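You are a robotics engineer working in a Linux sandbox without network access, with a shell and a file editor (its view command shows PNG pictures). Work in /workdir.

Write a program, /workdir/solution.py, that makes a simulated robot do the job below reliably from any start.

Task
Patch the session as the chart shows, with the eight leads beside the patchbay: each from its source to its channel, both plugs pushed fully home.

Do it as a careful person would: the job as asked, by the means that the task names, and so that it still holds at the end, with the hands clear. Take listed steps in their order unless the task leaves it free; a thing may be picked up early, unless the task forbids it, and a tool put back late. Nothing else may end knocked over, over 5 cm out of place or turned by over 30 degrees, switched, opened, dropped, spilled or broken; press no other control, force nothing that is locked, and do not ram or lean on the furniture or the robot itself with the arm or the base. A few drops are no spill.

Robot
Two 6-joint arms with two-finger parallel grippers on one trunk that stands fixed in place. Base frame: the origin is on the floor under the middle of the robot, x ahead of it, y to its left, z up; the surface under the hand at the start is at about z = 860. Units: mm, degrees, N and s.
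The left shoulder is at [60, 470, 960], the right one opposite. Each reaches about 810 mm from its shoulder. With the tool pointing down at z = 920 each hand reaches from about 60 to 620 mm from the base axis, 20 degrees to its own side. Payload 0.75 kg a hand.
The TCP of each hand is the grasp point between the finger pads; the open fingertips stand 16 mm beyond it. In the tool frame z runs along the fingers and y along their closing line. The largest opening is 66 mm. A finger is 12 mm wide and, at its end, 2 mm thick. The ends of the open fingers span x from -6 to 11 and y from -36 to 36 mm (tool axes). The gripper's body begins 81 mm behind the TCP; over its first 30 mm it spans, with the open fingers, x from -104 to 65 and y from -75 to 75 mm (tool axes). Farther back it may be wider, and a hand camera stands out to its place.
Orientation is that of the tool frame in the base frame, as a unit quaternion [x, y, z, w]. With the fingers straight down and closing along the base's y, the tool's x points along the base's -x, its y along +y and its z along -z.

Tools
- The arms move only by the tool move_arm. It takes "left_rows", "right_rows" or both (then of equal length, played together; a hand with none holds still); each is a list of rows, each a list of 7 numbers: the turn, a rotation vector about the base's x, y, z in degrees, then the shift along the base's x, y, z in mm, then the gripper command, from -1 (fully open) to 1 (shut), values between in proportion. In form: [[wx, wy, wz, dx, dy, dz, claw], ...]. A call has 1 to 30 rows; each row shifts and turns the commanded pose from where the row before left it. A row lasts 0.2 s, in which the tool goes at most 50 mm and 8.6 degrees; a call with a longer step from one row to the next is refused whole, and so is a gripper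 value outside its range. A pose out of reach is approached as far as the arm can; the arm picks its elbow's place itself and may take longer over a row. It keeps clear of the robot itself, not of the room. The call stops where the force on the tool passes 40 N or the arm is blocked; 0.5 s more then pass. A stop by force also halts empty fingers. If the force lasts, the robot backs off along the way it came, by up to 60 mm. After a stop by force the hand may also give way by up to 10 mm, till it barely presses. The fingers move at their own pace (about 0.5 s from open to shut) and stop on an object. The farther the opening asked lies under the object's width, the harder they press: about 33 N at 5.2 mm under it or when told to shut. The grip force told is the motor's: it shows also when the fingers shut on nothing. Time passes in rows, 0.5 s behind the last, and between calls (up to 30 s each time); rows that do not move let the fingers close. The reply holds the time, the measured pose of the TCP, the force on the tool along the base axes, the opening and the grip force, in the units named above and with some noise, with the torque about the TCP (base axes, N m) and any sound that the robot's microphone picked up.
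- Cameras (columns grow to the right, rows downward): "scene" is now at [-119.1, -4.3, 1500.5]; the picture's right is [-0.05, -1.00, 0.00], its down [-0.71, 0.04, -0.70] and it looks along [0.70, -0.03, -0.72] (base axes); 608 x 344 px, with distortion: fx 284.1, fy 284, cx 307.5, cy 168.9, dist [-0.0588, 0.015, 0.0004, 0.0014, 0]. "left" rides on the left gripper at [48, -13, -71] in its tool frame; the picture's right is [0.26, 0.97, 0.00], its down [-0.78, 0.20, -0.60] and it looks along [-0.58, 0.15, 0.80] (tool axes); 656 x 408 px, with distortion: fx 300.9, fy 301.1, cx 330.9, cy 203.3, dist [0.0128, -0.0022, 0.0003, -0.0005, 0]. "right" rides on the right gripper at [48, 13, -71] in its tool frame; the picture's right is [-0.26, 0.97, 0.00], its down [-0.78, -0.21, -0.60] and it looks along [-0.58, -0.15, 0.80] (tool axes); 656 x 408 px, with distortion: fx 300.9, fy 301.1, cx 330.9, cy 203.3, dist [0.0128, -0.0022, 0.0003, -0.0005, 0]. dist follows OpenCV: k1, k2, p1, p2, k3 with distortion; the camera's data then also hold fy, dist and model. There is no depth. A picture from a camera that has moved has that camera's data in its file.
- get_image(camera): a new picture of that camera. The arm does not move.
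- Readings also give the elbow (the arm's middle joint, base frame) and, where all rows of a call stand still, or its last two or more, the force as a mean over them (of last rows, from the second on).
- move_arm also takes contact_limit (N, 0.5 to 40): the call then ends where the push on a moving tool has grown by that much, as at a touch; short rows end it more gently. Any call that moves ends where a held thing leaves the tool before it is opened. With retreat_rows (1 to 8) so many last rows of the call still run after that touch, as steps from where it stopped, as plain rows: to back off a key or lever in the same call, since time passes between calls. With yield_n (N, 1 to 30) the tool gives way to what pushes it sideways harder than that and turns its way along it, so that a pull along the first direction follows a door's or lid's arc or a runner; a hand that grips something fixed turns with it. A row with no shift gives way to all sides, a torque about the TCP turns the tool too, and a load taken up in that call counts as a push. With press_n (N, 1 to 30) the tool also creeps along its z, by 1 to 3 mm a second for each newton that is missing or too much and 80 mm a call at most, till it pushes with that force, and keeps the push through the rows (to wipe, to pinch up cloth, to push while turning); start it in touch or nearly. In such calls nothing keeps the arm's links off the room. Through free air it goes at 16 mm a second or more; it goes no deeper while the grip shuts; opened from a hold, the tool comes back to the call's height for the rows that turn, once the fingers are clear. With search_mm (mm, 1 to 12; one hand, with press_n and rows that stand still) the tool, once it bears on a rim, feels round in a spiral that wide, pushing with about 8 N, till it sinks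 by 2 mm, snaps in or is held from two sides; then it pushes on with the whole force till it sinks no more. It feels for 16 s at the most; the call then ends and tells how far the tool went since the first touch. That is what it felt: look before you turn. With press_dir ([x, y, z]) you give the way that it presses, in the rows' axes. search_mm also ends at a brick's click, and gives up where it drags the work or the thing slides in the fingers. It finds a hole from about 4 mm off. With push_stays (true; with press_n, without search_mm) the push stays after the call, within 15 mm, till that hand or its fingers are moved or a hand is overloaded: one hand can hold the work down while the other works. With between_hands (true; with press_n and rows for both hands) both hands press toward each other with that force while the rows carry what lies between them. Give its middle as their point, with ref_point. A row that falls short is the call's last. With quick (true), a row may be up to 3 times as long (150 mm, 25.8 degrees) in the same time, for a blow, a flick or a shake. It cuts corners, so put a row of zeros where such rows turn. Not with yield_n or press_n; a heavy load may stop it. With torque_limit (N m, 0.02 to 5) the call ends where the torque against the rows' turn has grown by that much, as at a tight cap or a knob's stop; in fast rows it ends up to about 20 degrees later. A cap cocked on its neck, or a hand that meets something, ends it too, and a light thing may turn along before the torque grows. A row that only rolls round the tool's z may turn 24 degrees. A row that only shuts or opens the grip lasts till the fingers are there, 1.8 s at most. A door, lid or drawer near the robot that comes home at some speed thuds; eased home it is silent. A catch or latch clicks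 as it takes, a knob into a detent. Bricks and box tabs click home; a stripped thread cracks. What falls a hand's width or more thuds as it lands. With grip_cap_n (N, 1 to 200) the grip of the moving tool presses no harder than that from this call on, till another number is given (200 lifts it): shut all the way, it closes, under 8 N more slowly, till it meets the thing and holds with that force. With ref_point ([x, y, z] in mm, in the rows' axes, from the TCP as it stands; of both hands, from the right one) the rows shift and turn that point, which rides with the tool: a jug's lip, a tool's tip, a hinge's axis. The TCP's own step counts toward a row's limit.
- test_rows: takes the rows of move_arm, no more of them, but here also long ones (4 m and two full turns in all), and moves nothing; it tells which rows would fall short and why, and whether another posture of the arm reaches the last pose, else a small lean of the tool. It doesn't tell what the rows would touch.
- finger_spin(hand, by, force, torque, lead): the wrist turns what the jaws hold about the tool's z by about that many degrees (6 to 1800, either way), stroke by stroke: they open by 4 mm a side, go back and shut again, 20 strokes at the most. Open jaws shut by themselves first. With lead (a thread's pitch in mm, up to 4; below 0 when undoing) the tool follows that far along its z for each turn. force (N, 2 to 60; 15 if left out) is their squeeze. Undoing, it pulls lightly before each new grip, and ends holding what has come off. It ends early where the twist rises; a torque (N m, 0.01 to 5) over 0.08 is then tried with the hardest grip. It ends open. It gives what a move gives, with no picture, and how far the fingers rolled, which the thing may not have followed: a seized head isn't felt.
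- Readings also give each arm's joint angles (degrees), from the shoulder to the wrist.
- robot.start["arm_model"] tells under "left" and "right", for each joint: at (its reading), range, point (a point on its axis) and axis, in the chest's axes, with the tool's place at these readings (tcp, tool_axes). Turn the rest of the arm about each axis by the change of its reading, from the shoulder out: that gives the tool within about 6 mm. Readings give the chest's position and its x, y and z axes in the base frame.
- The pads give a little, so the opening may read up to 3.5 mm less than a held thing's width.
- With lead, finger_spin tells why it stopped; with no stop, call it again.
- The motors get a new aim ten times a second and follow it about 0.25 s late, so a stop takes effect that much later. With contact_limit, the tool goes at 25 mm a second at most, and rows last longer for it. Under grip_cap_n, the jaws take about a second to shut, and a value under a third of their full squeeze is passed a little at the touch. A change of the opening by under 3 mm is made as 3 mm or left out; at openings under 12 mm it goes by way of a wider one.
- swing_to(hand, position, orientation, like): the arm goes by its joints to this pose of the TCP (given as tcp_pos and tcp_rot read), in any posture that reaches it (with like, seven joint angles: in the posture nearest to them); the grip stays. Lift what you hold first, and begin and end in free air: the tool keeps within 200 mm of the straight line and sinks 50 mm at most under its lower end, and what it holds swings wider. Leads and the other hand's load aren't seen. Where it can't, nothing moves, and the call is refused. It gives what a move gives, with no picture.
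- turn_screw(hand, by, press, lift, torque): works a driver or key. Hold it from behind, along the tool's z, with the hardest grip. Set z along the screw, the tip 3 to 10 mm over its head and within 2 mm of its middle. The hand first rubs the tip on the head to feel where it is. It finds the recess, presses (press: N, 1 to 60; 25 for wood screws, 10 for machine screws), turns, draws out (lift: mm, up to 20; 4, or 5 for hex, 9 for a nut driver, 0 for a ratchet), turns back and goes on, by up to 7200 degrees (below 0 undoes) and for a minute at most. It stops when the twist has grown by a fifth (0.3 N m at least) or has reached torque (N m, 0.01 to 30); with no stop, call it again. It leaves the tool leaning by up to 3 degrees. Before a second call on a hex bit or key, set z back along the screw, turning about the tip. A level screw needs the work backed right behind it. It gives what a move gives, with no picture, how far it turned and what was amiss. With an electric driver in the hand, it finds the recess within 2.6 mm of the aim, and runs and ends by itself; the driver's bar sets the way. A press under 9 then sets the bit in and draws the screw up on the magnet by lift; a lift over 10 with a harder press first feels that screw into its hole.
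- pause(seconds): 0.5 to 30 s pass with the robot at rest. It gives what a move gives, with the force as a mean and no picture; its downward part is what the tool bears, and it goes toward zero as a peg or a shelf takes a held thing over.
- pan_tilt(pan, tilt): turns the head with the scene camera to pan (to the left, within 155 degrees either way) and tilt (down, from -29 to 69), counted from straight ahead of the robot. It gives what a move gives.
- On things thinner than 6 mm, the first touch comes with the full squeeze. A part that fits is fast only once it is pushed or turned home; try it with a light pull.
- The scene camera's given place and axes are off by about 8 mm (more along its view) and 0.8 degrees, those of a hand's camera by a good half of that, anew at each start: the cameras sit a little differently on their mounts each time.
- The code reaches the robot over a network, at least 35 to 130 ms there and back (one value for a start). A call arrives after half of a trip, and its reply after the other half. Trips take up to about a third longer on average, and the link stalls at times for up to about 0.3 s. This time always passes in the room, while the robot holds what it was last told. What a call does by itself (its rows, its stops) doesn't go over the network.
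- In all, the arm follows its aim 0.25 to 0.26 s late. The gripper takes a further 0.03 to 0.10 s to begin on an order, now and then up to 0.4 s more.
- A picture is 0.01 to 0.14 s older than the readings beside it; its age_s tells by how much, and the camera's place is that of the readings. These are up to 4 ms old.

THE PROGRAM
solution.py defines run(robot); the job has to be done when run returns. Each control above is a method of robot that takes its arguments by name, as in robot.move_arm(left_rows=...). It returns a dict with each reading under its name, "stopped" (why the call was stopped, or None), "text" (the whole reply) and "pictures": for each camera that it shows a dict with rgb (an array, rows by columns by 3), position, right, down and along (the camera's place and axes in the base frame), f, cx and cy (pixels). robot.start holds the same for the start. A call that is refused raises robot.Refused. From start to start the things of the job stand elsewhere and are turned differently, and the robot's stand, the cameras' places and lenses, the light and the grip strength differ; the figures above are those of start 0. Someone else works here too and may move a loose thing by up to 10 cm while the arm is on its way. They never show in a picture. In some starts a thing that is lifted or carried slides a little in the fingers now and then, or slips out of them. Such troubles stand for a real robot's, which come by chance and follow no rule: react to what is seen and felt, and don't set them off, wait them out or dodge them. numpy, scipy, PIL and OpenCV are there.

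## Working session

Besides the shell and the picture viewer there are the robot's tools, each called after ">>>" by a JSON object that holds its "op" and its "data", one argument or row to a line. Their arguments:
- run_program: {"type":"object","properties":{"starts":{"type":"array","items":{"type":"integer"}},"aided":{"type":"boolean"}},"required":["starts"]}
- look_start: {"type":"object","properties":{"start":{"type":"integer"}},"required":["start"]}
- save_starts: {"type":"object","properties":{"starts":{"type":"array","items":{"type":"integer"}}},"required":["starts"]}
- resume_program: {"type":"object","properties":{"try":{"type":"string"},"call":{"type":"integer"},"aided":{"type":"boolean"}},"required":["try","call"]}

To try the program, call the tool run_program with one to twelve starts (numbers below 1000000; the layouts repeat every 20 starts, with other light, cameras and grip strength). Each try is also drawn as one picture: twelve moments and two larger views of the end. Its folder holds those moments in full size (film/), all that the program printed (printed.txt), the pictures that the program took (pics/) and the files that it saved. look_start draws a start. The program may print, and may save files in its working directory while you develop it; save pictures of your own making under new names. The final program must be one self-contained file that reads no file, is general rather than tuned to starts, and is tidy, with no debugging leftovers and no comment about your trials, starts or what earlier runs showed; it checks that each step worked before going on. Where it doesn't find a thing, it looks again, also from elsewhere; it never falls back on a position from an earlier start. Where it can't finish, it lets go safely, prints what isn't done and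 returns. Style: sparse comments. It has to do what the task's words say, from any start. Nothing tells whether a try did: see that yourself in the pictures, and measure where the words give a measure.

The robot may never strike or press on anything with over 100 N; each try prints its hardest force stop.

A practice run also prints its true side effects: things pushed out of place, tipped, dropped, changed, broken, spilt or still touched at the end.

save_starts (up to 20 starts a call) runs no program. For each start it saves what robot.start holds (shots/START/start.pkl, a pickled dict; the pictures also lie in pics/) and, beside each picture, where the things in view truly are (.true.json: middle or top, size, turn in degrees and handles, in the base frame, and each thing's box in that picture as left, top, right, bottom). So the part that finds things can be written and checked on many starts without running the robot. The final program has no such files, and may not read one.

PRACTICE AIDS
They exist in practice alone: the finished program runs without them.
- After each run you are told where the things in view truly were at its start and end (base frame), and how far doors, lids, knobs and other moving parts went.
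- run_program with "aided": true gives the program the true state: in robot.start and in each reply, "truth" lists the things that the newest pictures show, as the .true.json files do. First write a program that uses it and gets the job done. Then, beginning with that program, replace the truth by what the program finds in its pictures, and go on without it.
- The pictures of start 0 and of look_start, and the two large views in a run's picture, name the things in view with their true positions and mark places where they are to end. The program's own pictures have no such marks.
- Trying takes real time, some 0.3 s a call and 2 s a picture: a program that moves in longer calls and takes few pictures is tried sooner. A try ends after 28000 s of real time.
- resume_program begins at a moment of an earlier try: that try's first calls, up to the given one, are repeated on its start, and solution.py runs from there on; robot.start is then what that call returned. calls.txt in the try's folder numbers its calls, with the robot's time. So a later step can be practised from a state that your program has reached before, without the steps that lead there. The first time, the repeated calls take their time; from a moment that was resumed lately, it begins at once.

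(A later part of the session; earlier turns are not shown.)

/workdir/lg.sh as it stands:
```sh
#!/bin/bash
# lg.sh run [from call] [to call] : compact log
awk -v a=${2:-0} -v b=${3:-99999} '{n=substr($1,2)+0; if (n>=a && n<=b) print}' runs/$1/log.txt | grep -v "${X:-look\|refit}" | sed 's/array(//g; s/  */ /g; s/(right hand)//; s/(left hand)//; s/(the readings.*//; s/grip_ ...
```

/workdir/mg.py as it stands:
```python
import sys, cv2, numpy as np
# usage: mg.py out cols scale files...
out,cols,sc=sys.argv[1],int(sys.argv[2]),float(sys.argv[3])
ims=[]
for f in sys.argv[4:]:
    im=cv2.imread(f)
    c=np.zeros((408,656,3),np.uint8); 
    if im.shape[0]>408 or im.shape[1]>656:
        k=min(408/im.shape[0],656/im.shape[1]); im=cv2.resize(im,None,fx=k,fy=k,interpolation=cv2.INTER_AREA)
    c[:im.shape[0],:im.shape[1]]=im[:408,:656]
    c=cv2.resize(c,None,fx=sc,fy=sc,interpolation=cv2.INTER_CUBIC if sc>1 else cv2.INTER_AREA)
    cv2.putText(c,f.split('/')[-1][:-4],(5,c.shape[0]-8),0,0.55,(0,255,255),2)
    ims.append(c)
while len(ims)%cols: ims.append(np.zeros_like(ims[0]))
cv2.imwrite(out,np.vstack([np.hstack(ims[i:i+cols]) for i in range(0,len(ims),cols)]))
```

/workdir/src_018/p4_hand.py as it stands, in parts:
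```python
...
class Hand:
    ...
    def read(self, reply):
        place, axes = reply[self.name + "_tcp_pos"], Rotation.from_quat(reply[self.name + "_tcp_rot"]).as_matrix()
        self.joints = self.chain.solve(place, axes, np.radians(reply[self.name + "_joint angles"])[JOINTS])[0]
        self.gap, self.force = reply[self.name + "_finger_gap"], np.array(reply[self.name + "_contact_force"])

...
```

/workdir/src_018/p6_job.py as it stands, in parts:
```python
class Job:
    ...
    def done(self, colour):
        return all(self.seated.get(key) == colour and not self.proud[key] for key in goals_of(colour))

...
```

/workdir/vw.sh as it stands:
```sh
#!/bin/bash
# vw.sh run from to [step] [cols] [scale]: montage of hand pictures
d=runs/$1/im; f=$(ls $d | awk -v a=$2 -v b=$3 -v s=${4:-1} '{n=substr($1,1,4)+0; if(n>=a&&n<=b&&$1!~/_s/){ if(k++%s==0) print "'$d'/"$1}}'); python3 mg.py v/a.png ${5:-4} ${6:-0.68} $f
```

View /workdir/v/a.png

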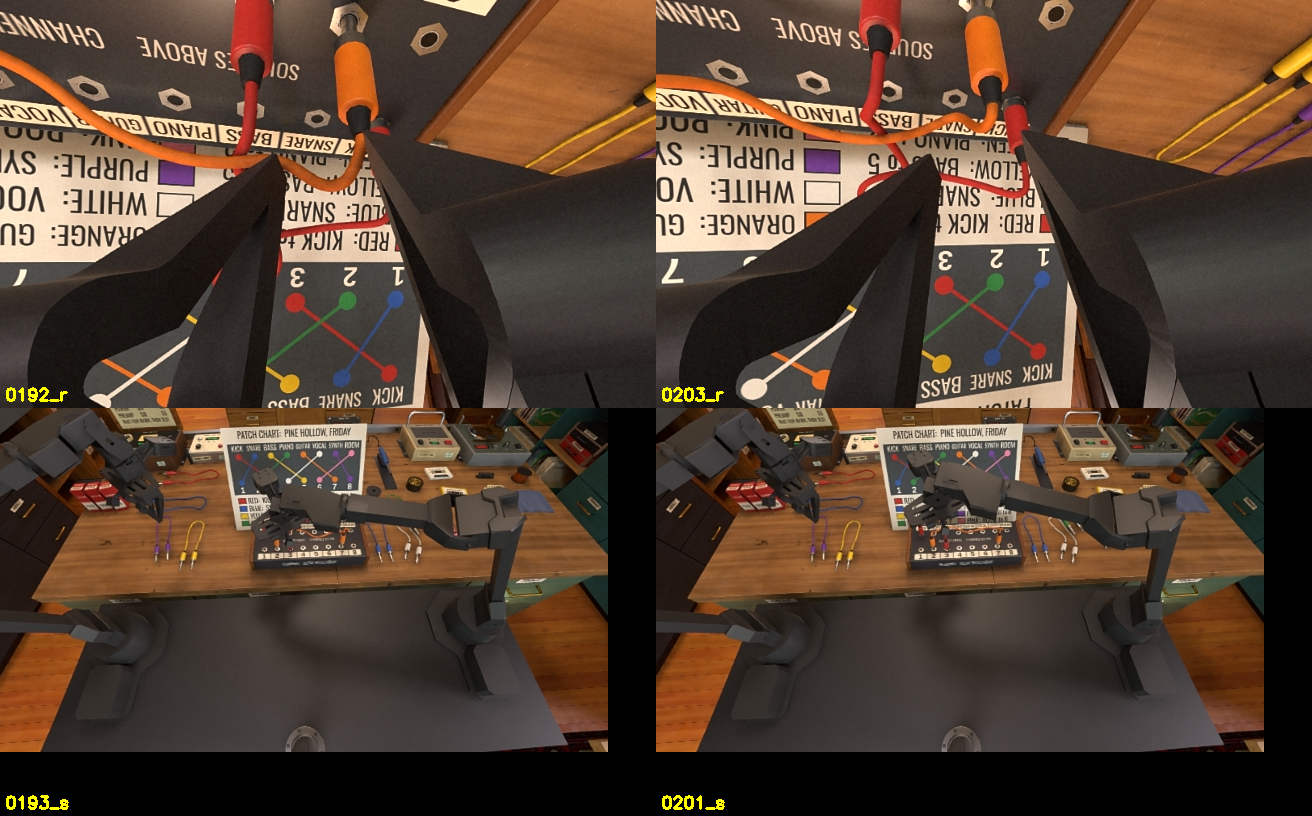

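```bash
cd /workdir && X="look\|refit\|tight\|cords\| mv \|bay" W=190 ./lg.sh 018_start49 740 964 | sed 's/(\[\[.*//; s/ \[(\[.*//' | head -120
```

```text
[742 759] standing blue (C, 1) [ 0.2 0.4 11.9] [-0.4 -0.6] q 0.51 ([398.0, 44.0, 929.0], 0)
[745 762] closed at [-0.3 -0.5 3. ] gap 6.7
[747 764] standing blue (C, 1) [ 0.4 0.6 -1.7] [-2.1 -1. ] q 0.42 ([398.0, 44.0, 916.0], 0)
[747 764] pushed [-0.8 -0.9 1.7] 16 18 True 0
[750 768] == point blue {s1: re0, c3: re0, c7: or0, s5: or0, s3: ye0, c5: ye0, s7: pu0, c8: pu0, c1: bl0, s2: bl0}
[751 768] grasp 6.16 12.63 30 [65. 21.7]
[753 772] plugs white
[753 772] grasp 12.03 7.75 22 [81. 14.3]
[756 777] picked at [ 5.1 2.1 12.3]
[758 778] held [ 4.5 -0.2 12.7] angle 78.67 side 0.99 q 0.53 tip [ -17.6 -335.5 25.8] []
[758 778] == point white {s1: re0, c3: re0, c7: or0, s5: or0, s3: ye0, c5: ye0, s7: pu0, c8: pu0, c1: bl0, s2: bl0}
[758 778] route [((S, 6), (S, 6)), ((C, 4), (C, 4))]
[758 778] pivot 2.8 7.75 20 [ 0.9 -168.2 -33. ] 20.0
[766 789] held [ 3.7 -0.2 11.4] angle 27.96 side -0.22 q 0.56 tip [ 0.4 -184.8 12.4] []
[766 789] route [((S, 6), (S, 6)), ((C, 4), (C, 4))]
[774 798] held [ 3.9 -0.2 10.9] angle 27.63 side 0.16 q 0.44 tip [ 31.9 -58.7 28.5] []
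[774 798] now wound 0.0
[776 800] T (S, 6) tip [-1.4 0. 8.6] lean [-0.1 0.3] None
[778 801] T (S, 6) tip [-0.3 0.7 2.6] lean [-0.2 0.2] None
[781 802] T (S, 6) tip [-0.3 -0.2 -7.9] lean [-0. 0.2] None
[784 806] standing white (S, 6) [1. 0. 9.2] [-1.8 -0.1] q 0.35 None
[784 806] pushed [0.6 0. 9.3] 16 21 False 10.3
[786 808] standing white (S, 6) [ 0.6 -0.1 -0.8] [-1.7 -0.5] q 0.35 None
[786 808] pushed [ 0.3 -0.1 -0.8] 23 24 True 0
[789 812] == point white {s1: re0, c3: re0, c7: or0, s5: or0, s3: ye0, c5: ye0, s7: pu0, c8: pu0, c1: bl0, s2: bl0, s6: wh0}
[793 818] plugs white
[795 822] standing white (S, 6) [-0.3 -0. 0.8] [1.3 0.4] q 0.29 None
[798 826] picked at [ 7.2 -0.5 8.8]
[803 832] TROUBLE a plug doesnt come out
[804 832] == point white {s1: re0, c3: re0, c7: or0, s5: or0, s3: ye0, c5: ye0, s7: pu0, c8: pu0, c1: bl0, s2: bl0, s6: wh0}
[810 844] standing white (S, 6) [-0.2 0.4 1.9] [1. 0.5] q 0.31 None
[813 848] picked at [ 2.9 -0.1 7.9]
[818 854] TROUBLE a plug doesnt come out
[819 854] == point white {s1: re0, c3: re0, c7: or0, s5: or0, s3: ye0, c5: ye0, s7: pu0, c8: pu0, c1: bl0, s2: bl0, s6: wh0}
[821 856] plugs white
[823 859] standing white (S, 6) [0.4 0.2 1.6] [-1.1 -0.1] q 0.3 None
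[826 863] picked at [4.5 0.5 9.1]
[831 869] TROUBLE a plug doesnt come out
[832 869] == point white {s1: re0, c3: re0, c7: or0, s5: or0, s3: ye0, c5: ye0, s7: pu0, c8: pu0, c1: bl0, s2: bl0, s6: wh0}
[834 871] plugs white
[836 875] standing white (S, 6) [-0.5 0.5 3.3] [ 1.2 -0.4] q 0.29 None
[840 879] picked at [8.1 0.2 8.7]
[845 885] TROUBLE a plug doesnt come out
[846 885] == point white {s1: re0, c3: re0, c7: or0, s5: or0, s3: ye0, c5: ye0, s7: pu0, c8: pu0, c1: bl0, s2: bl0, s6: wh0}
[848 888] plugs white
[848 888] grasp 5.49 11.56 30 [28. 22.5]
[850 893] plugs white
[850 893] grasp 7.22 12.5 30 [40. 16.7]
[853 898] picked at [ 1.8 5.2 14.6]
[855 899] held [ 2.4 -0.1 13.3] angle 41.1 side 1.51 q 0.56 tip [ -56.7 -239.1 0. ] []
[855 899] == point white {s1: re0, c3: re0, c7: or0, s5: or0, s3: ye0, c5: ye0, s7: pu0, c8: pu0, c1: bl0, s2: bl0, s6: wh0}
[855 899] route [((S, 6), (S, 6)), ((C, 4), (C, 4))]
[855 899] pivot 1.49 20.38 30 [ -28.7 -169. -34.2] 20.0
[867 914] held [ 1.2 -0.3 13.5] angle 24.64 side -0.24 q 0.45 tip [ -30.2 -187. 9.4] []
[867 914] route [((S, 6), (S, 6)), ((C, 4), (C, 4))]
[867 914] wound 156.72 -88.97 -120.23 swing -20.0
[880 926] held [ 0.8 -0.4 14.2] angle 25.34 side 0.67 q 0.39 tip [-25. 23.3 27.2] []
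[880 926] now wound -86.34
[882 928] T (C, 4) tip [-0.1 -1.8 7.9] lean [-1.7 -0.6] None
[884 931] T (C, 4) tip [-0.9 0.5 4.4] lean [0.4 1. ] None
[886 932] T (C, 4) tip [ 0.2 1.7 -2.4] lean [0.2 1.1] None
[888 934] T (C, 4) tip [ 0.1 -0.8 1.3] lean [-0.4 0.4] None
[890 935] T (C, 4) tip [ 0.9 0.9 -2. ] lean [0.2 1. ] None
[892 936] T (C, 4) tip [ 0.2 0.8 -10.6] lean [-0.7 0.6] None
[895 939] standing white (C, 4) [ 0.3 0.7 -1.5] [-1.8 -0.7] q 0.29 None
[895 939] pushed [ 0.4 1.2 -1.7] 16 18 True 0
[898 943] == point white {s1: re0, c3: re0, c7: or0, s5: or0, s3: ye0, c5: ye0, s7: pu0, c8: pu0, c1: bl0, s2: bl0, s6: wh0, c4: wh0}
[905 950] mount [ 2.5 -1. -1.4]
[914 965] mount [-0. 3.5 8.4]
[918 983] plugs green
[920 987] plugs green
[920 987] plugs pink
[920 987] grasp 6.88 12.41 30 [81. 9.]
[922 992] plugs green
[922 992] grasp 6.88 13.04 30 [81. 9.]
[925 996] picked at [ 4.8 -5. 10.7]
[927 997] held [ 4. -0.3 10.7] angle 80.63 side 0.34 q 0.49 tip [ 13.2 -390.9 28.5]
[927 997] == point green {s1: re0, c3: re0, c7: or0, s5: or0, s3: ye0, c5: ye0, s7: pu0, c8: pu0, c1: bl0, s2: bl0, s6: wh0, c4: wh0}
[927 997] route [((S, 4), (S, 4)), ((C, 2), (C, 2))]
[927 997] pivot 4.49 9.63 20 [ 0.3 -168.2 -23. ] 20.0
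[936 1008] held [ 3.5 -0.5 8.9] angle 30.69 side -0.38 q 0.6 tip [ 0.3 -182.1 24.1]
[936 1008] route [((S, 4), (S, 4)), ((C, 2), (C, 2))]
[944 1018] held [ 3.6 -0.3 8.5] angle 30.81 side 0.22 q 0.49 tip [42.6 8.3 28.6]
[944 1018] now wound 0.0
[947 1019] T (S, 4) tip [-5.3 6.6 10.5] lean [-0.2 0.6] ([434.0, -75.0, 957.0], 1)
[949 1024] T (S, 4) tip [-2.3 1.8 4.8] lean [-0.4 -0. ] ([437.0, -80.0, 952.0], 0)
[951 1027] T (S, 4) tip [0.4 0.7 8.2] lean [-0.3 0.5] ([439.0, -81.0, 955.0], 1)
[953 1028] T (S, 4) tip [ 0.8 -1.3 5. ] lean [-0.1 0.1] ([439.0, -83.0, 952.0], 1)
[955 1030] T (S, 4) tip [-0.9 0. -5.2] lean [0. 0.4] ([438.0, -82.0, 941.0], 1)
[958 1033] standing green (S, 4) [-0.2 -0.2 4.9] [0.1 0.6] q 0.33 ([438.0, -82.0, 922.0], 1)
[958 1033] pushed [-0.3 -0. 4.9] 16 16 False 6.04
[960 1035] standing green (S, 4) [ 0.4 -0.7 -0.8] [-1.2 0.2] q 0.37 ([439.0, -82.0, 916.0], 0)
[960 1035] pushed [-0.1 -0.5 -0.8] 23 22 True 0
[963 1039] == point green {s1: re0, c3: re0, c7: or0, s5: or0, s3: ye0, c5: ye0, s7: pu0, c8: pu0, c1: bl0, s2: bl0, s6: wh0, c4: wh0, s4: gr0}
```

View /workdir/runs/018_start49/film.png

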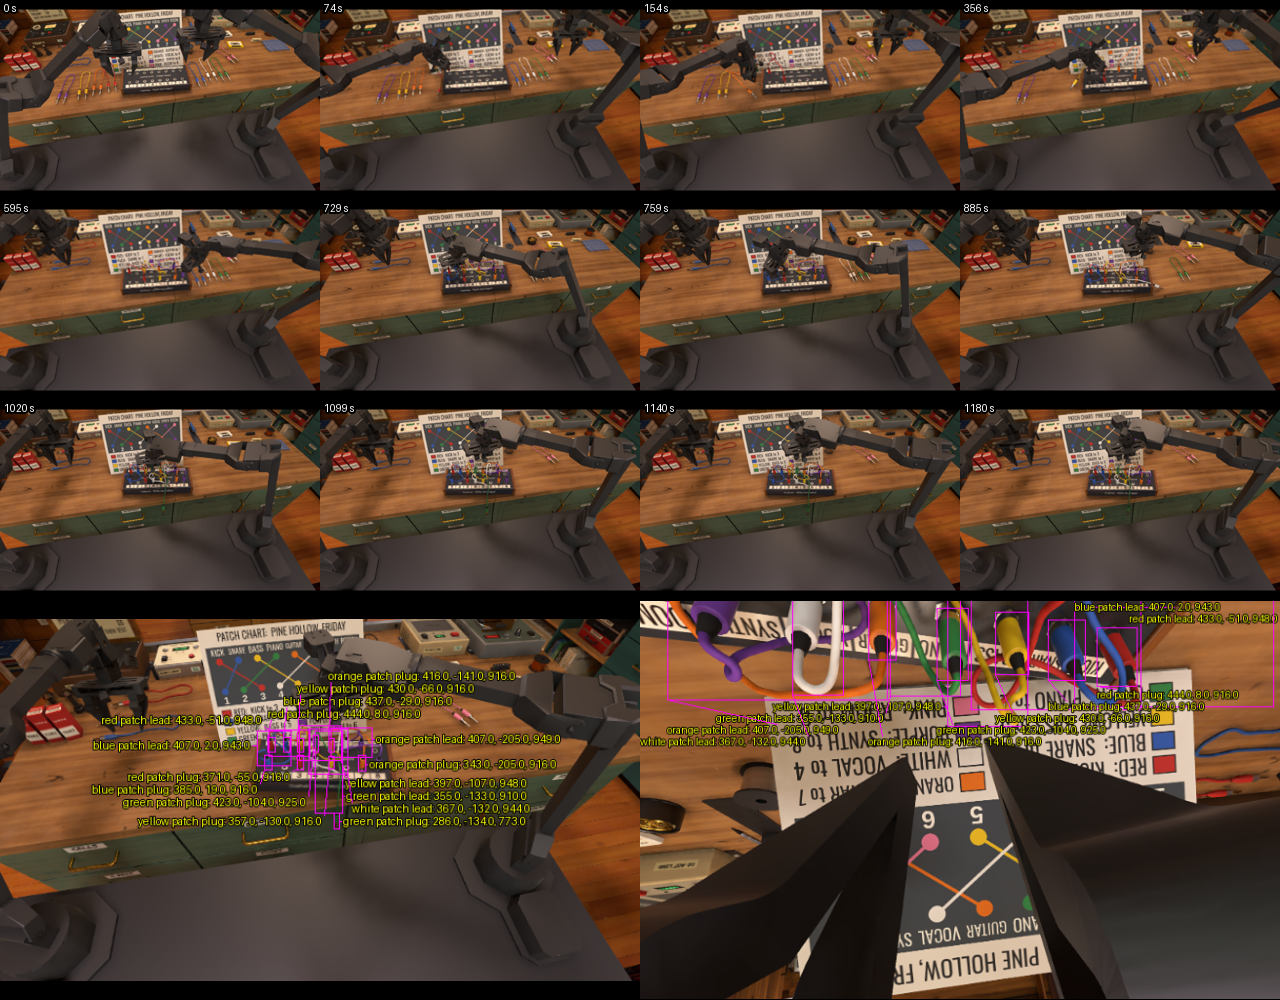

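```bash
cd /workdir && cat > ev.sh <<'EOF'
#!/bin/bash
# ev.sh run from to : events only
X="look\|refit\|tight\|cords\| mv \|bay \| T (\|standing\|picked at\|mount" W=${W:-150} ./lg.sh $1 $2 $3 | sed 's/== point \([a-z]*\) {.*, \(.*, .*\)}/== \1 \2/; s/ side [-0-9.]*//; s/ \[(\[\([^]]*\)\], \([0-9]*\)), (\[\([^]]*\)\], \([0-9]*\))\]/ T \1 \2 | \3 \4/'
EOF
chmod +x ev.sh; W=210 ./ev.sh 018_start43 21 720 | cut -c1-150
```

```text
[21 37] plugs blue [([ 24., -235., -43.]), -177, 0, 0.69)]
[21 37] plugs green [([ 31., -382., -43.]), -176, 0, 0.6), ([ 29., -346., -43.]), -176, 0, 0.65)]
[21 37] plugs white [([ 27., -311., -39.]), -177, -1, 0.63), ([ 26., -272., -43.]), -177, 0, 0.63)]
[21 37] plugs pink [([ 3., -462., -43.]), -150, 0, 0.62), ([ -16., -431., -43.]), -149, 0, 0.59)]
[21 37] order (blue, red, white, green, orange, pink, purple, yellow) {1: s1s2s3s4s5s6s7c1c2c3c4c5c6c7c8, -1: s5s6s7s8c4c5c6c7c8}
[21 37] == point start
[22 37] grasp 11.97 8.44 30 [100. 14.1]
[24 43] plugs blue [([ 23., -238., -43.]), -177, 0, 0.69), ([ 21., -202., -43.]), -177, 0, 0.6)]
[24 43] grasp 12.05 8.36 30 [100. 14.1]
[29 49] held [ 4. -0.1 14. ] angle 100.88 q 0.54 tip [ -30.2 -214.7 23.6] T 2, -210, 27 90 | 6, -247, -40 90
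[29 49] == point blue {}
[29 49] route [((C, 6), (S, 2)), ((C, 4), (C, 1))]
[29 49] pivot 1.16 14.64 30 [ 0.5 -168.4 -33.5] 20.0
[36 60] held [ 2.6 -0.2 12.9] angle 34.14 q 0.59 tip [ 0.3 -180.8 15.8] T -3, -203, 48 32 | -31, -227, -39 82
[36 60] route [((C, 6), (S, 2)), ((C, 4), (C, 1))]
[43 70] held [ 2.6 -0.1 13. ] angle 34.41 q 0.52 tip [-33. -56.9 26.3] T -32, -56, 66 2 | -21, -195, -19 41
[43 70] now wound 0.0
[53 79] == point blue {c6: bl10}
[55 81] plugs blue [([ -14., -193., -21.]), -132, -33, 0.61)]
[55 81] grasp 8.68 9.6 30 [65. 27.4]
[57 84] plugs blue [([ -14., -195., -18.]), -133, -37, 0.63)]
[57 84] grasp 7.35 10.14 30 [55. 24.3]
[62 90] held [3.9 0. 8.7] angle 58.06 q 0.55 tip [ -29.4 -233.8 -3. ] T -30, -55, 19 0 | -8, -208, 19 57
[62 90] == point blue {c6: bl10}
[62 90] route [((C, 6), (S, 2)), ((C, 4), (C, 1))]
[62 90] pivot 1.52 18.89 30 [ 0. -168.5 -33.6] 20.0
[73 104] held [ 3.4 -0.1 9.2] angle 31.96 q 0.61 tip [ -1. -180. 14.4] T -30, -55, 19 1 | 1, -202, 47 30
[73 104] route [((C, 6), (S, 2)), ((C, 4), (C, 1))]
[73 104] wound 189.19 -125.27 -191.26 swing -30.0
[88 119] held [ 3.3 -0. 9.6] angle 32.84 q 0.51 tip [-25.2 17. 26.6] T -30, -55, 19 0 | -26, 20, 66 2
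[88 119] now wound -123.54
[100 129] == point blue {c6: bl10, c4: bl13}
[109 142] wound -41.52 -48.81 1.31 swing 0.0
[114 145] held [ 3.5 0.5 10.3] angle 31.18 q 0.46 tip [-33. 132.6 23.8] T -34, -57, 17 1 | -37, 132, 60 0
[114 145] now wound -48.91
[124 154] == point blue {c6: bl10, c1: bl11}
[132 163] wound 124.23 125.14 56.95 swing 60.0
[137 167] held [5.6 0.4 9. ] angle 36.05 q 0.5 tip [26.2 97.5 24.6] T 27, 97, 61 5 | -33, 131, 19 1
[137 167] now wound 126.36
[152 179] == point blue {c1: bl11, s2: bl12}
[157 187] closed at [ 1.2 -0.4 1.8] gap 6.6
[159 189] pushed [-0.7 1. 0.4] 16 9 True 0
[162 192] == point blue {c1: bl11, s2: bl0}
[168 200] closed at [-0.3 -0.3 4.4] gap 5.9
[170 201] pushed [-1.6 0.6 6.3] 16 11 False 3.19
[172 203] pushed [-0.7 -0.4 4.9] 23 25 False 3.15
[184 216] TROUBLE the plug doesnt go home
[187 218] == point blue {s2: bl0}
[187 218] route [((S, 2), (S, 2)), ((C, 1), (C, 1))]
[187 218] wound 6.73 -23.15 -0.09 swing 30.0
[189 220] held [3. 0.5 8.6] angle 28.55 q 0.47 tip [-28. 136.1 26.6] T 27, 93, 7 0 | -30, 134, 64 2
[189 220] now wound -23.19
[195 225] star [-22. -0. -0.] [ 23.4 13.5 0. 21. -23.4 13.5 -23.4 -13.5 -0. -21. 23.4 -13.5]
[211 250] == point blue {s2: bl0, c1: bl12}
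[216 254] closed at [0.5 0.1 3.4] gap 6.2
[218 256] pushed [0.7 0.2 2.4] 16 7 True 0
[221 260] == point blue {s2: bl0, c1: bl0}
[222 260] grasp 10.41 10.3 30 [100. 14.1]
[224 262] plugs red [([ 13., 207., -43.]), -177, 0, 0.53), ([ 11., 243., -43.]), -176, 0, 0.49)]
[224 262] grasp 10.44 9.98 30 [100. 14.1]
[229 268] held [ 4.3 0.2 13.3] angle 100.55 q 0.47 tip [-40.6 213.2 23.4] T -4, 244, -43 90 | -6, 213, 23 90
[229 268] == point red {s2: bl0, c1: bl0}
[229 268] route [((S, 1), (S, 1)), ((C, 3), (C, 3))]
[229 268] pivot 3.8 3.43 30 [-56.7 169. -33.5] 20.0
[236 279] held [ 2.4 0.5 14. ] angle 30.49 q 0.59 tip [-51.4 185. 13.2] T -39, 224, -42 82 | -48, 203, 44 29
[236 279] route [((S, 1), (S, 1)), ((C, 3), (C, 3))]
[243 288] held [ 2.4 0.4 14.3] angle 32.85 q 0.51 tip [ 28.5 133. 27.8] T -7, 186, -41 81 | 27, 131, 64 1
[243 288] now wound 0.0
[252 295] pushed [ 0.3 -0.3 -1.6] 16 9 True 0
[255 299] == red c1: bl0, s1: re0
[257 301] plugs red [([ 6., 188., -43.]), 168, 0, 0.54)]
[257 301] grasp 24.86 5.58 22 [100. 22.3]
[259 305] plugs red [([ 6., 186., -41.]), 169, -5, 0.54)]
[259 305] grasp 29.16 5.98 22 [108. 37.7]
[265 312] held [ 5.9 0.2 16.1] angle 107.61 q 0.44 tip [-51.5 215. 17.2] T -18, 206, 21 84 | 28, 131, 6 1
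[265 312] == red c1: bl0, s1: re0
[265 312] route [((S, 1), (S, 1)), ((C, 3), (C, 3))]
[265 312] pivot 2.5 6.53 30 [-63.4 57. -33.5] 20.0
[285 334] held [ 3.1 0.2 17.4] angle 42.2 q 0.65 tip [-75.4 58.5 16.2] T -102, 57, 44 41 | 28, 131, 6 1
[285 334] route [((S, 1), (S, 1)), ((C, 3), (C, 3))]
[285 334] pivot 0.89 22.27 30 [-64. 57.2 -34.2] 14.0
[291 341] held [ 1.2 0.4 18.5] angle 23.52 q 0.58 tip [-82.4 59.9 9.7] T -99, 59, 44 22 | 28, 131, 6 0
[291 341] route [((S, 1), (S, 1)), ((C, 3), (C, 3))]
[291 341] wound 207.55 96.51 22.83 swing 0.0
[299 350] held [ 1. 0.4 19.3] angle 27.24 q 0.5 tip [-27.5 59.4 25.2] T -30, 57, 62 2 | 28, 132, 6 0
[299 350] now wound 93.29
[310 360] pushed [ 0.6 -0.7 2.2] 16 14 False 3.67
[312 362] pushed [ 0.5 -0.5 0.5] 23 18 False 2.24
[314 364] pushed [ 0.5 -0.5 0.1] 30 26 False 2.47
[320 372] TROUBLE a plug doesnt come out
[321 372] == red s1: re0, c3: re2
[327 379] closed at [ 0.7 -0.2 5.4] gap 6.2
[329 380] pushed [-0.1 -0.3 5.6] 16 18 True 0
[332 384] == red s1: re0, c3: re0
[333 384] grasp 6.3 15.18 30 [73. 16.2]
[336 389] plugs white [([ 28., -312., -43.]), -177, 0, 0.72), ([ 20., -286., -43.]), -174, 0, 0.7)]
[336 389] grasp 7.79 9.23 30 [73. 17.]
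[341 395] held [ 5.1 -0.1 11.4] angle 73.29 q 0.56 tip [ -9.1 -314.4 26.5] []
[341 395] == white s1: re0, c3: re0
[341 395] route [((S, 6), (S, 6)), ((C, 4), (C, 4))]
[341 395] pivot 1.93 21.1 30 [ -0.1 -168.4 -33.5] 20.0
[349 407] held [ 3.6 -0.1 11.2] angle 32.61 q 0.55 tip [ 0.2 -179.2 14.6] []
[349 407] route [((S, 6), (S, 6)), ((C, 4), (C, 4))]
[357 418] held [ 3.8 0. 11. ] angle 32.23 q 0.54 tip [ 31.7 -59. 27.9] []
[357 418] now wound 0.0
[366 425] pushed [ 0.3 0.2 -0.9] 16 16 True 0
[369 429] == white c3: re0, s6: wh0
[375 438] plugs white [([ -80., -171., -41.]), -95, -7, 0.48)]
[375 438] grasp 30.08 5.64 22 [90. 40.5]
[377 443] plugs white [([ -80., -171., -40.]), -95, -8, 0.54)]
[377 443] grasp 30.57 5.86 22 [108. 39.1]
[384 452] held [ 7.4 -0.4 18.9] angle 112.11 q 0.48 tip [ -96.3 -231.6 19.1] []
[384 452] == white c3: re0, s6: wh0
[384 452] route [((S, 6), (S, 6)), ((C, 4), (C, 4))]
[384 452] pivot 2.13 11.11 20 [ -63.2 -135.3 -33. ] 20.0
[395 467] held [ 1.3 0.1 22.2] angle 30.59 q 0.61 tip [ -84.1 -138.8 9.6] []
[395 467] route [((S, 6), (S, 6)), ((C, 4), (C, 4))]
[395 467] wound -147.39 -112.08 -81.49 swing 0.0
[408 480] held [ 1.2 0.1 22.5] angle 31.23 q 0.59 tip [-27.5 20. 27.5] []
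[408 480] now wound -107.53
[417 487] pushed [-0.7 0.3 -1.8] 16 14 True 0
[420 491] == white s6: wh0, c4: wh0
[421 491] grasp 6.88 15.82 30 [81. 9.]
[423 495] plugs green [([ 31., -385., -43.]), -177, 0, 0.69), ([ 30., -349., -43.]), -177, 0, 0.67)]
[423 495] grasp 6.88 15.58 30 [81. 9.]
[428 501] held [ 4.1 -0.3 13.6] angle 80.61 q 0.56 tip [ -10. -390.5 26. ] T 16, -329, -42 90 | 30, -385, 26 90
[428 501] == green s6: wh0, c4: wh0
[428 501] route [((C, 8), (S, 4)), ((C, 7), (C, 2))]
[428 501] pivot 2.26 19.95 30 [ -0.8 -168.4 -33.5] 20.0
[437 512] held [ 2.1 -0.2 13.5] angle 32.44 q 0.62 tip [ -0.7 -182. 14. ] T -67, -269, -41 79 | 0, -203, 46 30
[437 512] route [((C, 8), (S, 4)), ((C, 7), (C, 2))]
[444 522] held [ 2. -0.1 13.8] angle 32.86 q 0.59 tip [ -26.6 -134.5 27. ] T -93, -227, -40 50 | -27, -132, 65 2
[444 522] now wound 0.0
[454 532] == green c4: wh0, c8: gr14
[476 555] held [5.6 0.1 9.2] angle 26.47 q 0.55 tip [ -11.3 -400.7 7.8] T -42, -299, -41 83 | -7, -398, 44 0
[476 555] == green s6: wh0, c4: wh0
[476 555] route [((C, 8), (S, 4)), ((C, 7), (C, 2))]
[481 560] held [ 5.1 0. 10.4] angle 28.35 q 0.61 tip [ -30.4 -136.4 21.5] T -104, -184, -149 1 | -29, -132, 59 0
[481 560] now wound 0.0
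[491 569] == green c4: wh0, c8: gr12
[513 592] held [ 3.2 -0. 9.5] angle 30.73 q 0.59 tip [ -13.1 -401.1 7.4] T -17, -303, -43 90 | -7, -398, 44 2
[513 592] == green s6: wh0, c4: wh0
[513 592] route [((C, 8), (S, 4)), ((C, 7), (C, 2))]
[518 597] held [ 3.1 -0. 9.8] angle 31.68 q 0.58 tip [ -28.8 -133.8 23.4] T -122, -189, -146 12 | -28, -130, 60 1
[518 597] now wound 0.0
[528 606] == green c4: wh0, c8: gr12
[550 629] held [ 4.3 -0. 10.1] angle 31.14 q 0.57 tip [ -11.7 -400.9 7.8] T -32, -327, -43 90 | -6, -398, 45 2
[550 629] == green s6: wh0, c4: wh0
[550 629] route [((C, 8), (S, 4)), ((C, 7), (C, 2))]
[555 634] held [ 4.1 -0.1 10.5] angle 31.9 q 0.58 tip [ -27.8 -133.8 22.8] T -102, -181, -146 3 | -27, -130, 60 2
[555 634] now wound 0.0
[565 643] == green c4: wh0, c8: gr12
[587 666] held [ 5.8 0. 10.3] angle 29.51 q 0.54 tip [ -10.8 -401.5 7.3] T -53, -323, -43 90 | -5, -398, 43 2
[587 666] == green s6: wh0, c4: wh0
[587 666] route [((C, 8), (S, 4)), ((C, 7), (C, 2))]
[592 671] held [ 5.3 -0. 11.2] angle 30.79 q 0.58 tip [ -30.8 -132.8 21.3] T -103, -186, -148 4 | -30, -129, 58 0
[592 671] now wound 0.0
[602 680] == green c4: wh0, c8: gr13
[624 704] held [ 6.5 -0.2 10.1] angle 32.11 q 0.54 tip [ -13.8 -399.2 6.5] T -12, -307, -43 90 | -7, -396, 44 2
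[624 704] == green s6: wh0, c4: wh0
[624 704] route [((C, 8), (S, 4)), ((C, 7), (C, 2))]
[629 709] held [ 6.5 -0. 10.1] angle 31.94 q 0.54 tip [ -27.3 -133.3 24.8] T -65, -297, -43 90 | -26, -131, 62 2
[629 709] now wound 0.0
[639 718] == green c4: wh0, c8: gr13
[641 720] plugs green [([ -66., -285., -43.]), -117, 0, 0.57)]
[641 720] grasp 6.88 16.0 30 [81. 9.]
[643 722] plugs green [([ -66., -285., -43.]), -116, 0, 0.6)]
[643 722] grasp 6.88 16.0 30 [81. 9.]
[649 729] held [ 2.1 -0.4 13.4] angle 76.34 q 0.53 tip [ -84.2 -322.2 22.3] T -66, -288, 29 90 | -30, -130, 20 1
[649 729] == green c4: wh0, c8: gr13
[649 729] route [((C, 8), (S, 4)), ((C, 5), (C, 2))]
[649 729] pivot 2.65 19.43 30 [-63.4 -56.7 -33.5] 20.0
[663 744] held [ 3.7 -0.1 9.7] angle 39.09 q 0.61 tip [-68.9 -61.1 19.5] T -92, -58, 48 38 | -30, -129, 20 1
[663 744] route [((C, 8), (S, 4)), ((C, 5), (C, 2))]
[663 744] pivot 0.94 18.36 30 [-64.1 -57.9 -34.3] 14.0
[669 752] held [ 2.9 -0.2 10.8] angle 28.88 q 0.61 tip [-74.9 -58.6 14. ] T -92, -55, 47 27 | -30, -129, 20 1
[669 752] route [((C, 8), (S, 4)), ((C, 5), (C, 2))]
[669 752] wound -231.5 -126.29 -43.06 swing -30.0
[681 764] held [ 3.1 -0.1 10.5] angle 28.5 q 0.48 tip [-25.1 -20.5 26.3] T -27, -18, 63 3 | -29, -129, 20 1
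[681 764] now wound -125.31
[691 774] == green c8: gr13, c5: gr12
[702 789] TROUBLE a plug doesnt come out
[703 789] == green c8: gr13, c5: gr13
[711 802] wound -71.13 -80.14 -0.42 swing 30.0
[714 805] tug [-0.4 -4.1 -3.3]
[715 806] tug [-1.7 -8.3 -5. ]
[716 807] TROUBLE a cord is caught
```

```bash
cd /workdir && ./vw.sh 018_start43 423 484 1 4 0.6; ls runs/018_start43/im | awk '{n=substr($1,1,4)+0; if(n>=423&&n<=484) printf "%s ", $1}'
```

```text
0423_r.png 0428_r.png 0437_r.png 0444_r.png 0446_r.png 0448_r.png 0450_r.png 0456_r.png 0458_r.png 0460_r.png 0462_r.png 0476_r.png 0481_r.png 0483_r.png 
```

View /workdir/v/a.png

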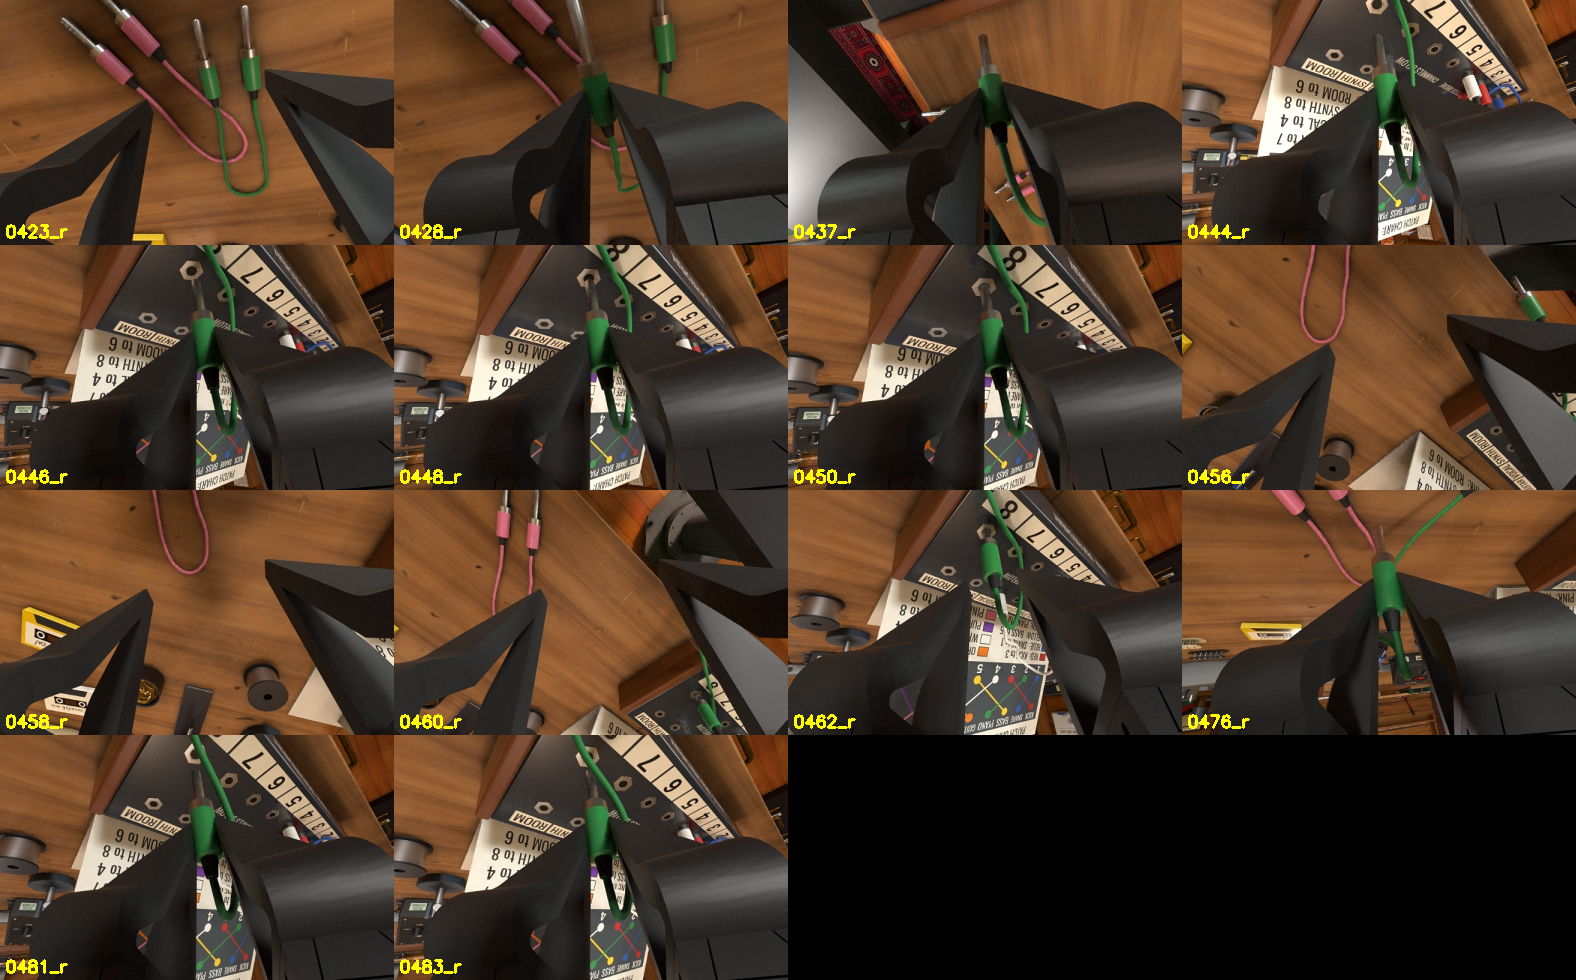

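```bash
cd /workdir && cat > t42.py <<'EOF'
import re,glob,sys
num=lambda s:[round(float(x)) for x in re.findall(r'-?\d+\.?\d*',s)]
for f in sorted(glob.glob('runs/01[678]_*/log.txt')):
    L=open(f).read().split('\n'); state={}; out=[]
    first={}; cur=None; done=set(); pend=None; helds=[]
    for l in L:
        m=re.search(r'plugs (\w+) (.*)',l)
        if m:
            c=m.group(1); P=[num(p) for p in re.findall(r'array\(\[([^\]]*)\]\), (-?\d+), (-?\d+)',m.group(2)) and [' '.join(t) for t in re.findall(r'array\(\[([^\]]*)\]\), (-?\d+), (-?\d+)',m.group(2))]]
            if pend and pend[0]==c: out.append((c,first.get(c),pend[1],helds,P[0])); done.add(c); pend=None
            elif c not in done and not (pend and pend[0]==c): first[c]=[p[:2] for p in P]
        m=re.search(r'held .* \[\(\[([^\]]*)\], (\d+)\), \(\[([^\]]*)\], (\d+)\)\]',l)
        if m:
            a,b=num(m.group(1)),num(m.group(3)); helds=helds+[min(a,b,key=lambda p:p[2])]
        m=re.search(r'== point (\w+) (\{.*\})',l)
        if m:
            c=m.group(1); ks=[k for k,v in eval(m.group(2)).items() if v[:2]==c[:2]]
            if pend and c not in done: out.append((c,first.get(c),pend[1],helds[-1:],None)); done.add(pend[0]); pend=None
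            if len(ks)==0: helds=helds[-1:]
            if len(ks)==1 and c not in done: pend=(c,ks[0])
    print(f[5:16])
    for o in out: print('  ',o[0][:3],str(o[1]).replace(' ',''),o[2],str(o[3][-3:]).replace(' ',''),'->',o[4])
EOF
python3 t42.py
```

```text
016_start10
   blu [[41,-241],[38,-206]] c6 [[17,-204,-45],[10,-215,-43],[58,-214,-43]] -> [71, -199, -41, -93, -6]
   red [[-5,240]] s1 [[-18,194,-40],[-24,186,-40],[-26,178,-39]] -> [-15, 185, -43, 173, 0]
   whi [[-62,-305],[-61,-270]] s6 [[31,122,22]] -> [-42, -201, -43, -168, 0]
   gre [[-15,-383],[-16,-419]] c7 [[-37,-374,-43],[-93,-358,-42],[-37,-252,-42]] -> [-22, -242, -41, -123, -6]
   ora [[-11,280],[-11,316]] s5 [[-23,251,-40],[-31,220,-39],[69,199,-39]] -> [70, 200, -43, 102, 0]
   pin [[-58,-532],[-56,-496]] s8 [[30,-32,22]] -> [28, -252, -41, -116, -6]
   yel [[-12,392],[-12,355]] s3 [[-22,325,-40],[-65,296,-39],[13,216,-39]] -> [20, 218, -41, 139, -7]
   pur [[40,471],[28,437]] s7 [[30,46,22]] -> [70, 156, 7, 98, 3]
016_start13
   ora [[-3,315],[-4,279]] c3 [[-24,270,-42],[-40,257,-42],[-6,260,-36]] -> [0, 247, -36, 108, -13]
   yel [[-2,404],[-1,368]] s3 [[-15,363,-41],[-32,347,-40],[5,270,-40]] -> [11, 260, -39, 116, -10]
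   red [[31,250],[31,280]] s1 [[13,249,-41],[15,216,-40],[50,212,-40]] -> [62, 199, -43, 104, 0]
016_start2/
   blu [[6,-255],[1,-220]] c6 [[-7,-223,-42],[-7,-222,-41],[8,-190,-42]] -> [15, -190, -43, -177, 0]
016_start5/
   red [[14,212],[17,247]] s1 [[-4,215,-42],[1,214,-41],[16,194,-39]] -> [58, 210, -41, 115, -6]
   ora [[-16,338],[-14,302]] c2 [[-35,291,-42],[-71,231,-41],[-36,215,-36]] -> [-19, 207, -32, 150, -18]
   yel [[16,414],[17,378]] s3 [[-2,377,-43],[-98,292,-43],[3,245,-35]] -> [14, 233, -29, 113, -22]
   pur [[35,366],[16,372]] c1 [[18,71,23]] -> [24, 262, -41, 95, -7]
   blu [[25,-203],[27,-238]] c6 [[-2,-187,-40],[-51,-189,-39],[-45,-180,-33]] -> [-30, -191, -29, -171, -22]
   whi [[28,-279],[29,-315]] s6 [[-44,145,22]] -> [56, -199, -41, -112, -6]
   gre [[66,-380],[63,-345]] s4 [[46,-319,-40],[7,-210,-39],[58,-203,-40]] -> [67, -200, -43, -106, 0]
   pin [[144,-482],[130,-450]] s8 [[24,30,21]] -> [94, -315, -39, -79, -10]
017_start21
   red [[27,205],[25,241]] s1 [[4,246,-43],[-26,222,-42],[-31,184,-42]] -> [-5, 185, -43, 174, 0]
   ora [[56,350],[56,382]] s3 [[43,338,-37],[-39,212,-36],[-43,192,-13]] -> [-30, 196, -21, 108, -32]
017_start22
   blu [[6,-254],[1,-219]] c6 [[-7,-280,-43],[-64,-241,-42],[-70,-204,-27]] -> [-63, -193, -19, -132, -36]
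   red [[-9,244],[-8,208]] s1 [[-29,245,-44],[-60,269,-43],[-82,227,-41]] -> [-80, 209, -43, 98, 0]
   ora [[-8,317],[-6,281]] s5 [[-25,272,-43],[-40,227,-42],[-100,71,-28]] -> [-87, 61, -20, 125, -34]
   yel [[-13,385],[-11,349]] s3 [[-29,329,-42],[-67,301,-41],[-39,205,-23]] -> [-35, 197, -14, 87, -43]
   pur [[-12,425],[-10,461]] c4 [[26,60,5]] -> [-32, 220, -24, 76, -28]
017_start28
   blu [[-29,-222],[-25,-257]] c6 [[-43,-264,-43],[-75,-225,-42],[-58,-191,-41]] -> [-41, -185, -43, -178, 0]
   gre [[20,-384],[20,-420]] c6 [[1,-377,-42],[-23,-370,-40],[-75,-245,-31]] -> [-73, -231, -30, -95, -20]
   red [[31,196],[32,229]] s1 [[22,231,-43],[-41,247,-41],[-56,216,-27]] -> [-51, 208, -19, 126, -36]
   ora [[28,311],[32,289]] s5 [[23,284,-43],[12,212,-42],[-13,207,-28]] -> [-14, 196, -20, 107, -34]
   yel [[132,337],[128,372]] s3 [[119,333,-44],[80,243,-42],[39,216,-36]] -> [23, 210, -31, 32, -19]
   pur [[88,450],[84,415]] c4 [[36,56,5]] -> [-53, 219, -21, 94, -32]
   whi [[4,-233],[14,-214]] s6 [[36,56,5]] -> [9, -191, -19, -145, -36]
017_start33
   ora [[-1,317],[-2,281]] c3 [[-24,285,-41]] -> None
   yel [[-57,195]] s3 [[10,229,-40],[36,245,-42],[42,185,-32]] -> [28, 185, -30, 4, -21]
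   red [[-19,189],[-24,221]] s1 [[-37,219,-39],[-47,226,-38],[-25,189,-38]] -> [-12, 187, -41, 171, -5]
   pur [[72,491],[81,456]] c1 [[32,131,10]] -> [-54, 255, -25, 76, -26]
   blu [[30,-209],[32,-244]] c6 [[19,-246,-43],[-57,-213,-42],[-34,-199,-28]] -> [-25, -195, -18, -131, -36]
   whi [[-14,-285],[-10,-320]] s6 [[-32,138,6]] -> [245, -79, 26, 41, -28]
   gre [[24,-397],[23,-361]] s4 [[-62,-212,-42]] -> None
018_start43
   blu [[23,-238],[21,-202]] c6 [[6,-247,-40],[-31,-227,-39],[-21,-195,-19]] -> [-14, -193, -21, -132, -33]
   red [[13,207],[11,243]] s1 [[-4,244,-43],[-39,224,-42],[-7,186,-41]] -> [6, 188, -43, 168, 0]
   whi [[28,-312],[20,-286]] s6 [[28,132,6]] -> [-80, -171, -41, -95, -7]
   gre [[31,-385],[30,-349]] c8 [[-42,-299,-41]] -> None
   ora [[10,301],[17,267]] s5 [[0,207,-42],[0,207,-42],[-8,204,-27]] -> [-1, 197, -22, 105, -31]
   pin [[105,-496],[83,-463]] s8 [[27,-23,16]] -> [63, -259, -34, -96, -16]
   pur [[-12,460],[-4,426]] s3 [[27,-23,16]] -> [16, 247, -43, 125, 0]
018_start46
   red [[-9,215],[-6,251]] s1 [[-3,252,-41],[-27,241,-40],[-37,197,-26]] -> [-36, 190, -20, 146, -34]
   ora [[9,327],[15,289]] c2 [[9,286,-40],[-21,220,-39],[-42,207,-25]] -> [-55, 197, -19, 68, -36]
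   yel [[23,393],[21,356]] s3 [[-129,58,-92]] -> None
   pur [[116,458],[129,424]] c1 [[37,55,7]] -> [59, 237, -43, 42, 0]
   blu [[-50,-212],[-38,-246]] c6 [[-36,-324,-35]] -> None
018_start49
   red [[0,246],[5,210]] s1 [[-10,250,-41],[-28,221,-40],[-57,191,-40]] -> [-42, 192, -43, 167, 0]
   ora [[-12,326],[-10,291]] c2 [[-22,284,-41],[-55,225,-40],[-64,206,-27]] -> [-66, 197, -21, 95, -33]
   yel [[-33,363],[-36,399]] s3 [[-4,214,-41],[-11,218,-37]] -> [4, 212, -31, 136, -19]
   pur [[-49,464],[-48,501]] c1 [[25,49,26]] -> [-50, 332, -43, 118, 0]
   blu [[-7,-258],[-11,-221]] c6 [[-26,-219,-39],[-26,-219,-39],[-16,-204,-19]] -> [-3, -194, -21, -125, -32]
   whi [[26,-325],[19,-305]] s6 [[-34,-62,22]] -> [233, -71, 30, 35, -1]
   gre [[52,-352],[58,-388]] s4 [[-143,-21,-85]] -> None
018_start55
   red [[9,250],[5,214]] s1 [[-14,253,-42],[-33,260,-41],[-53,205,-26]] -> [-44, 196, -21, 133, -33]
   ora [[-14,308],[-11,328]] c2 [[-26,307,-41],[-90,249,-40],[-60,212,-39]] -> [-64, 198, -43, 77, 0]
   yel [[-11,365],[-11,401]] s3 [[-141,103,-51]] -> None
```

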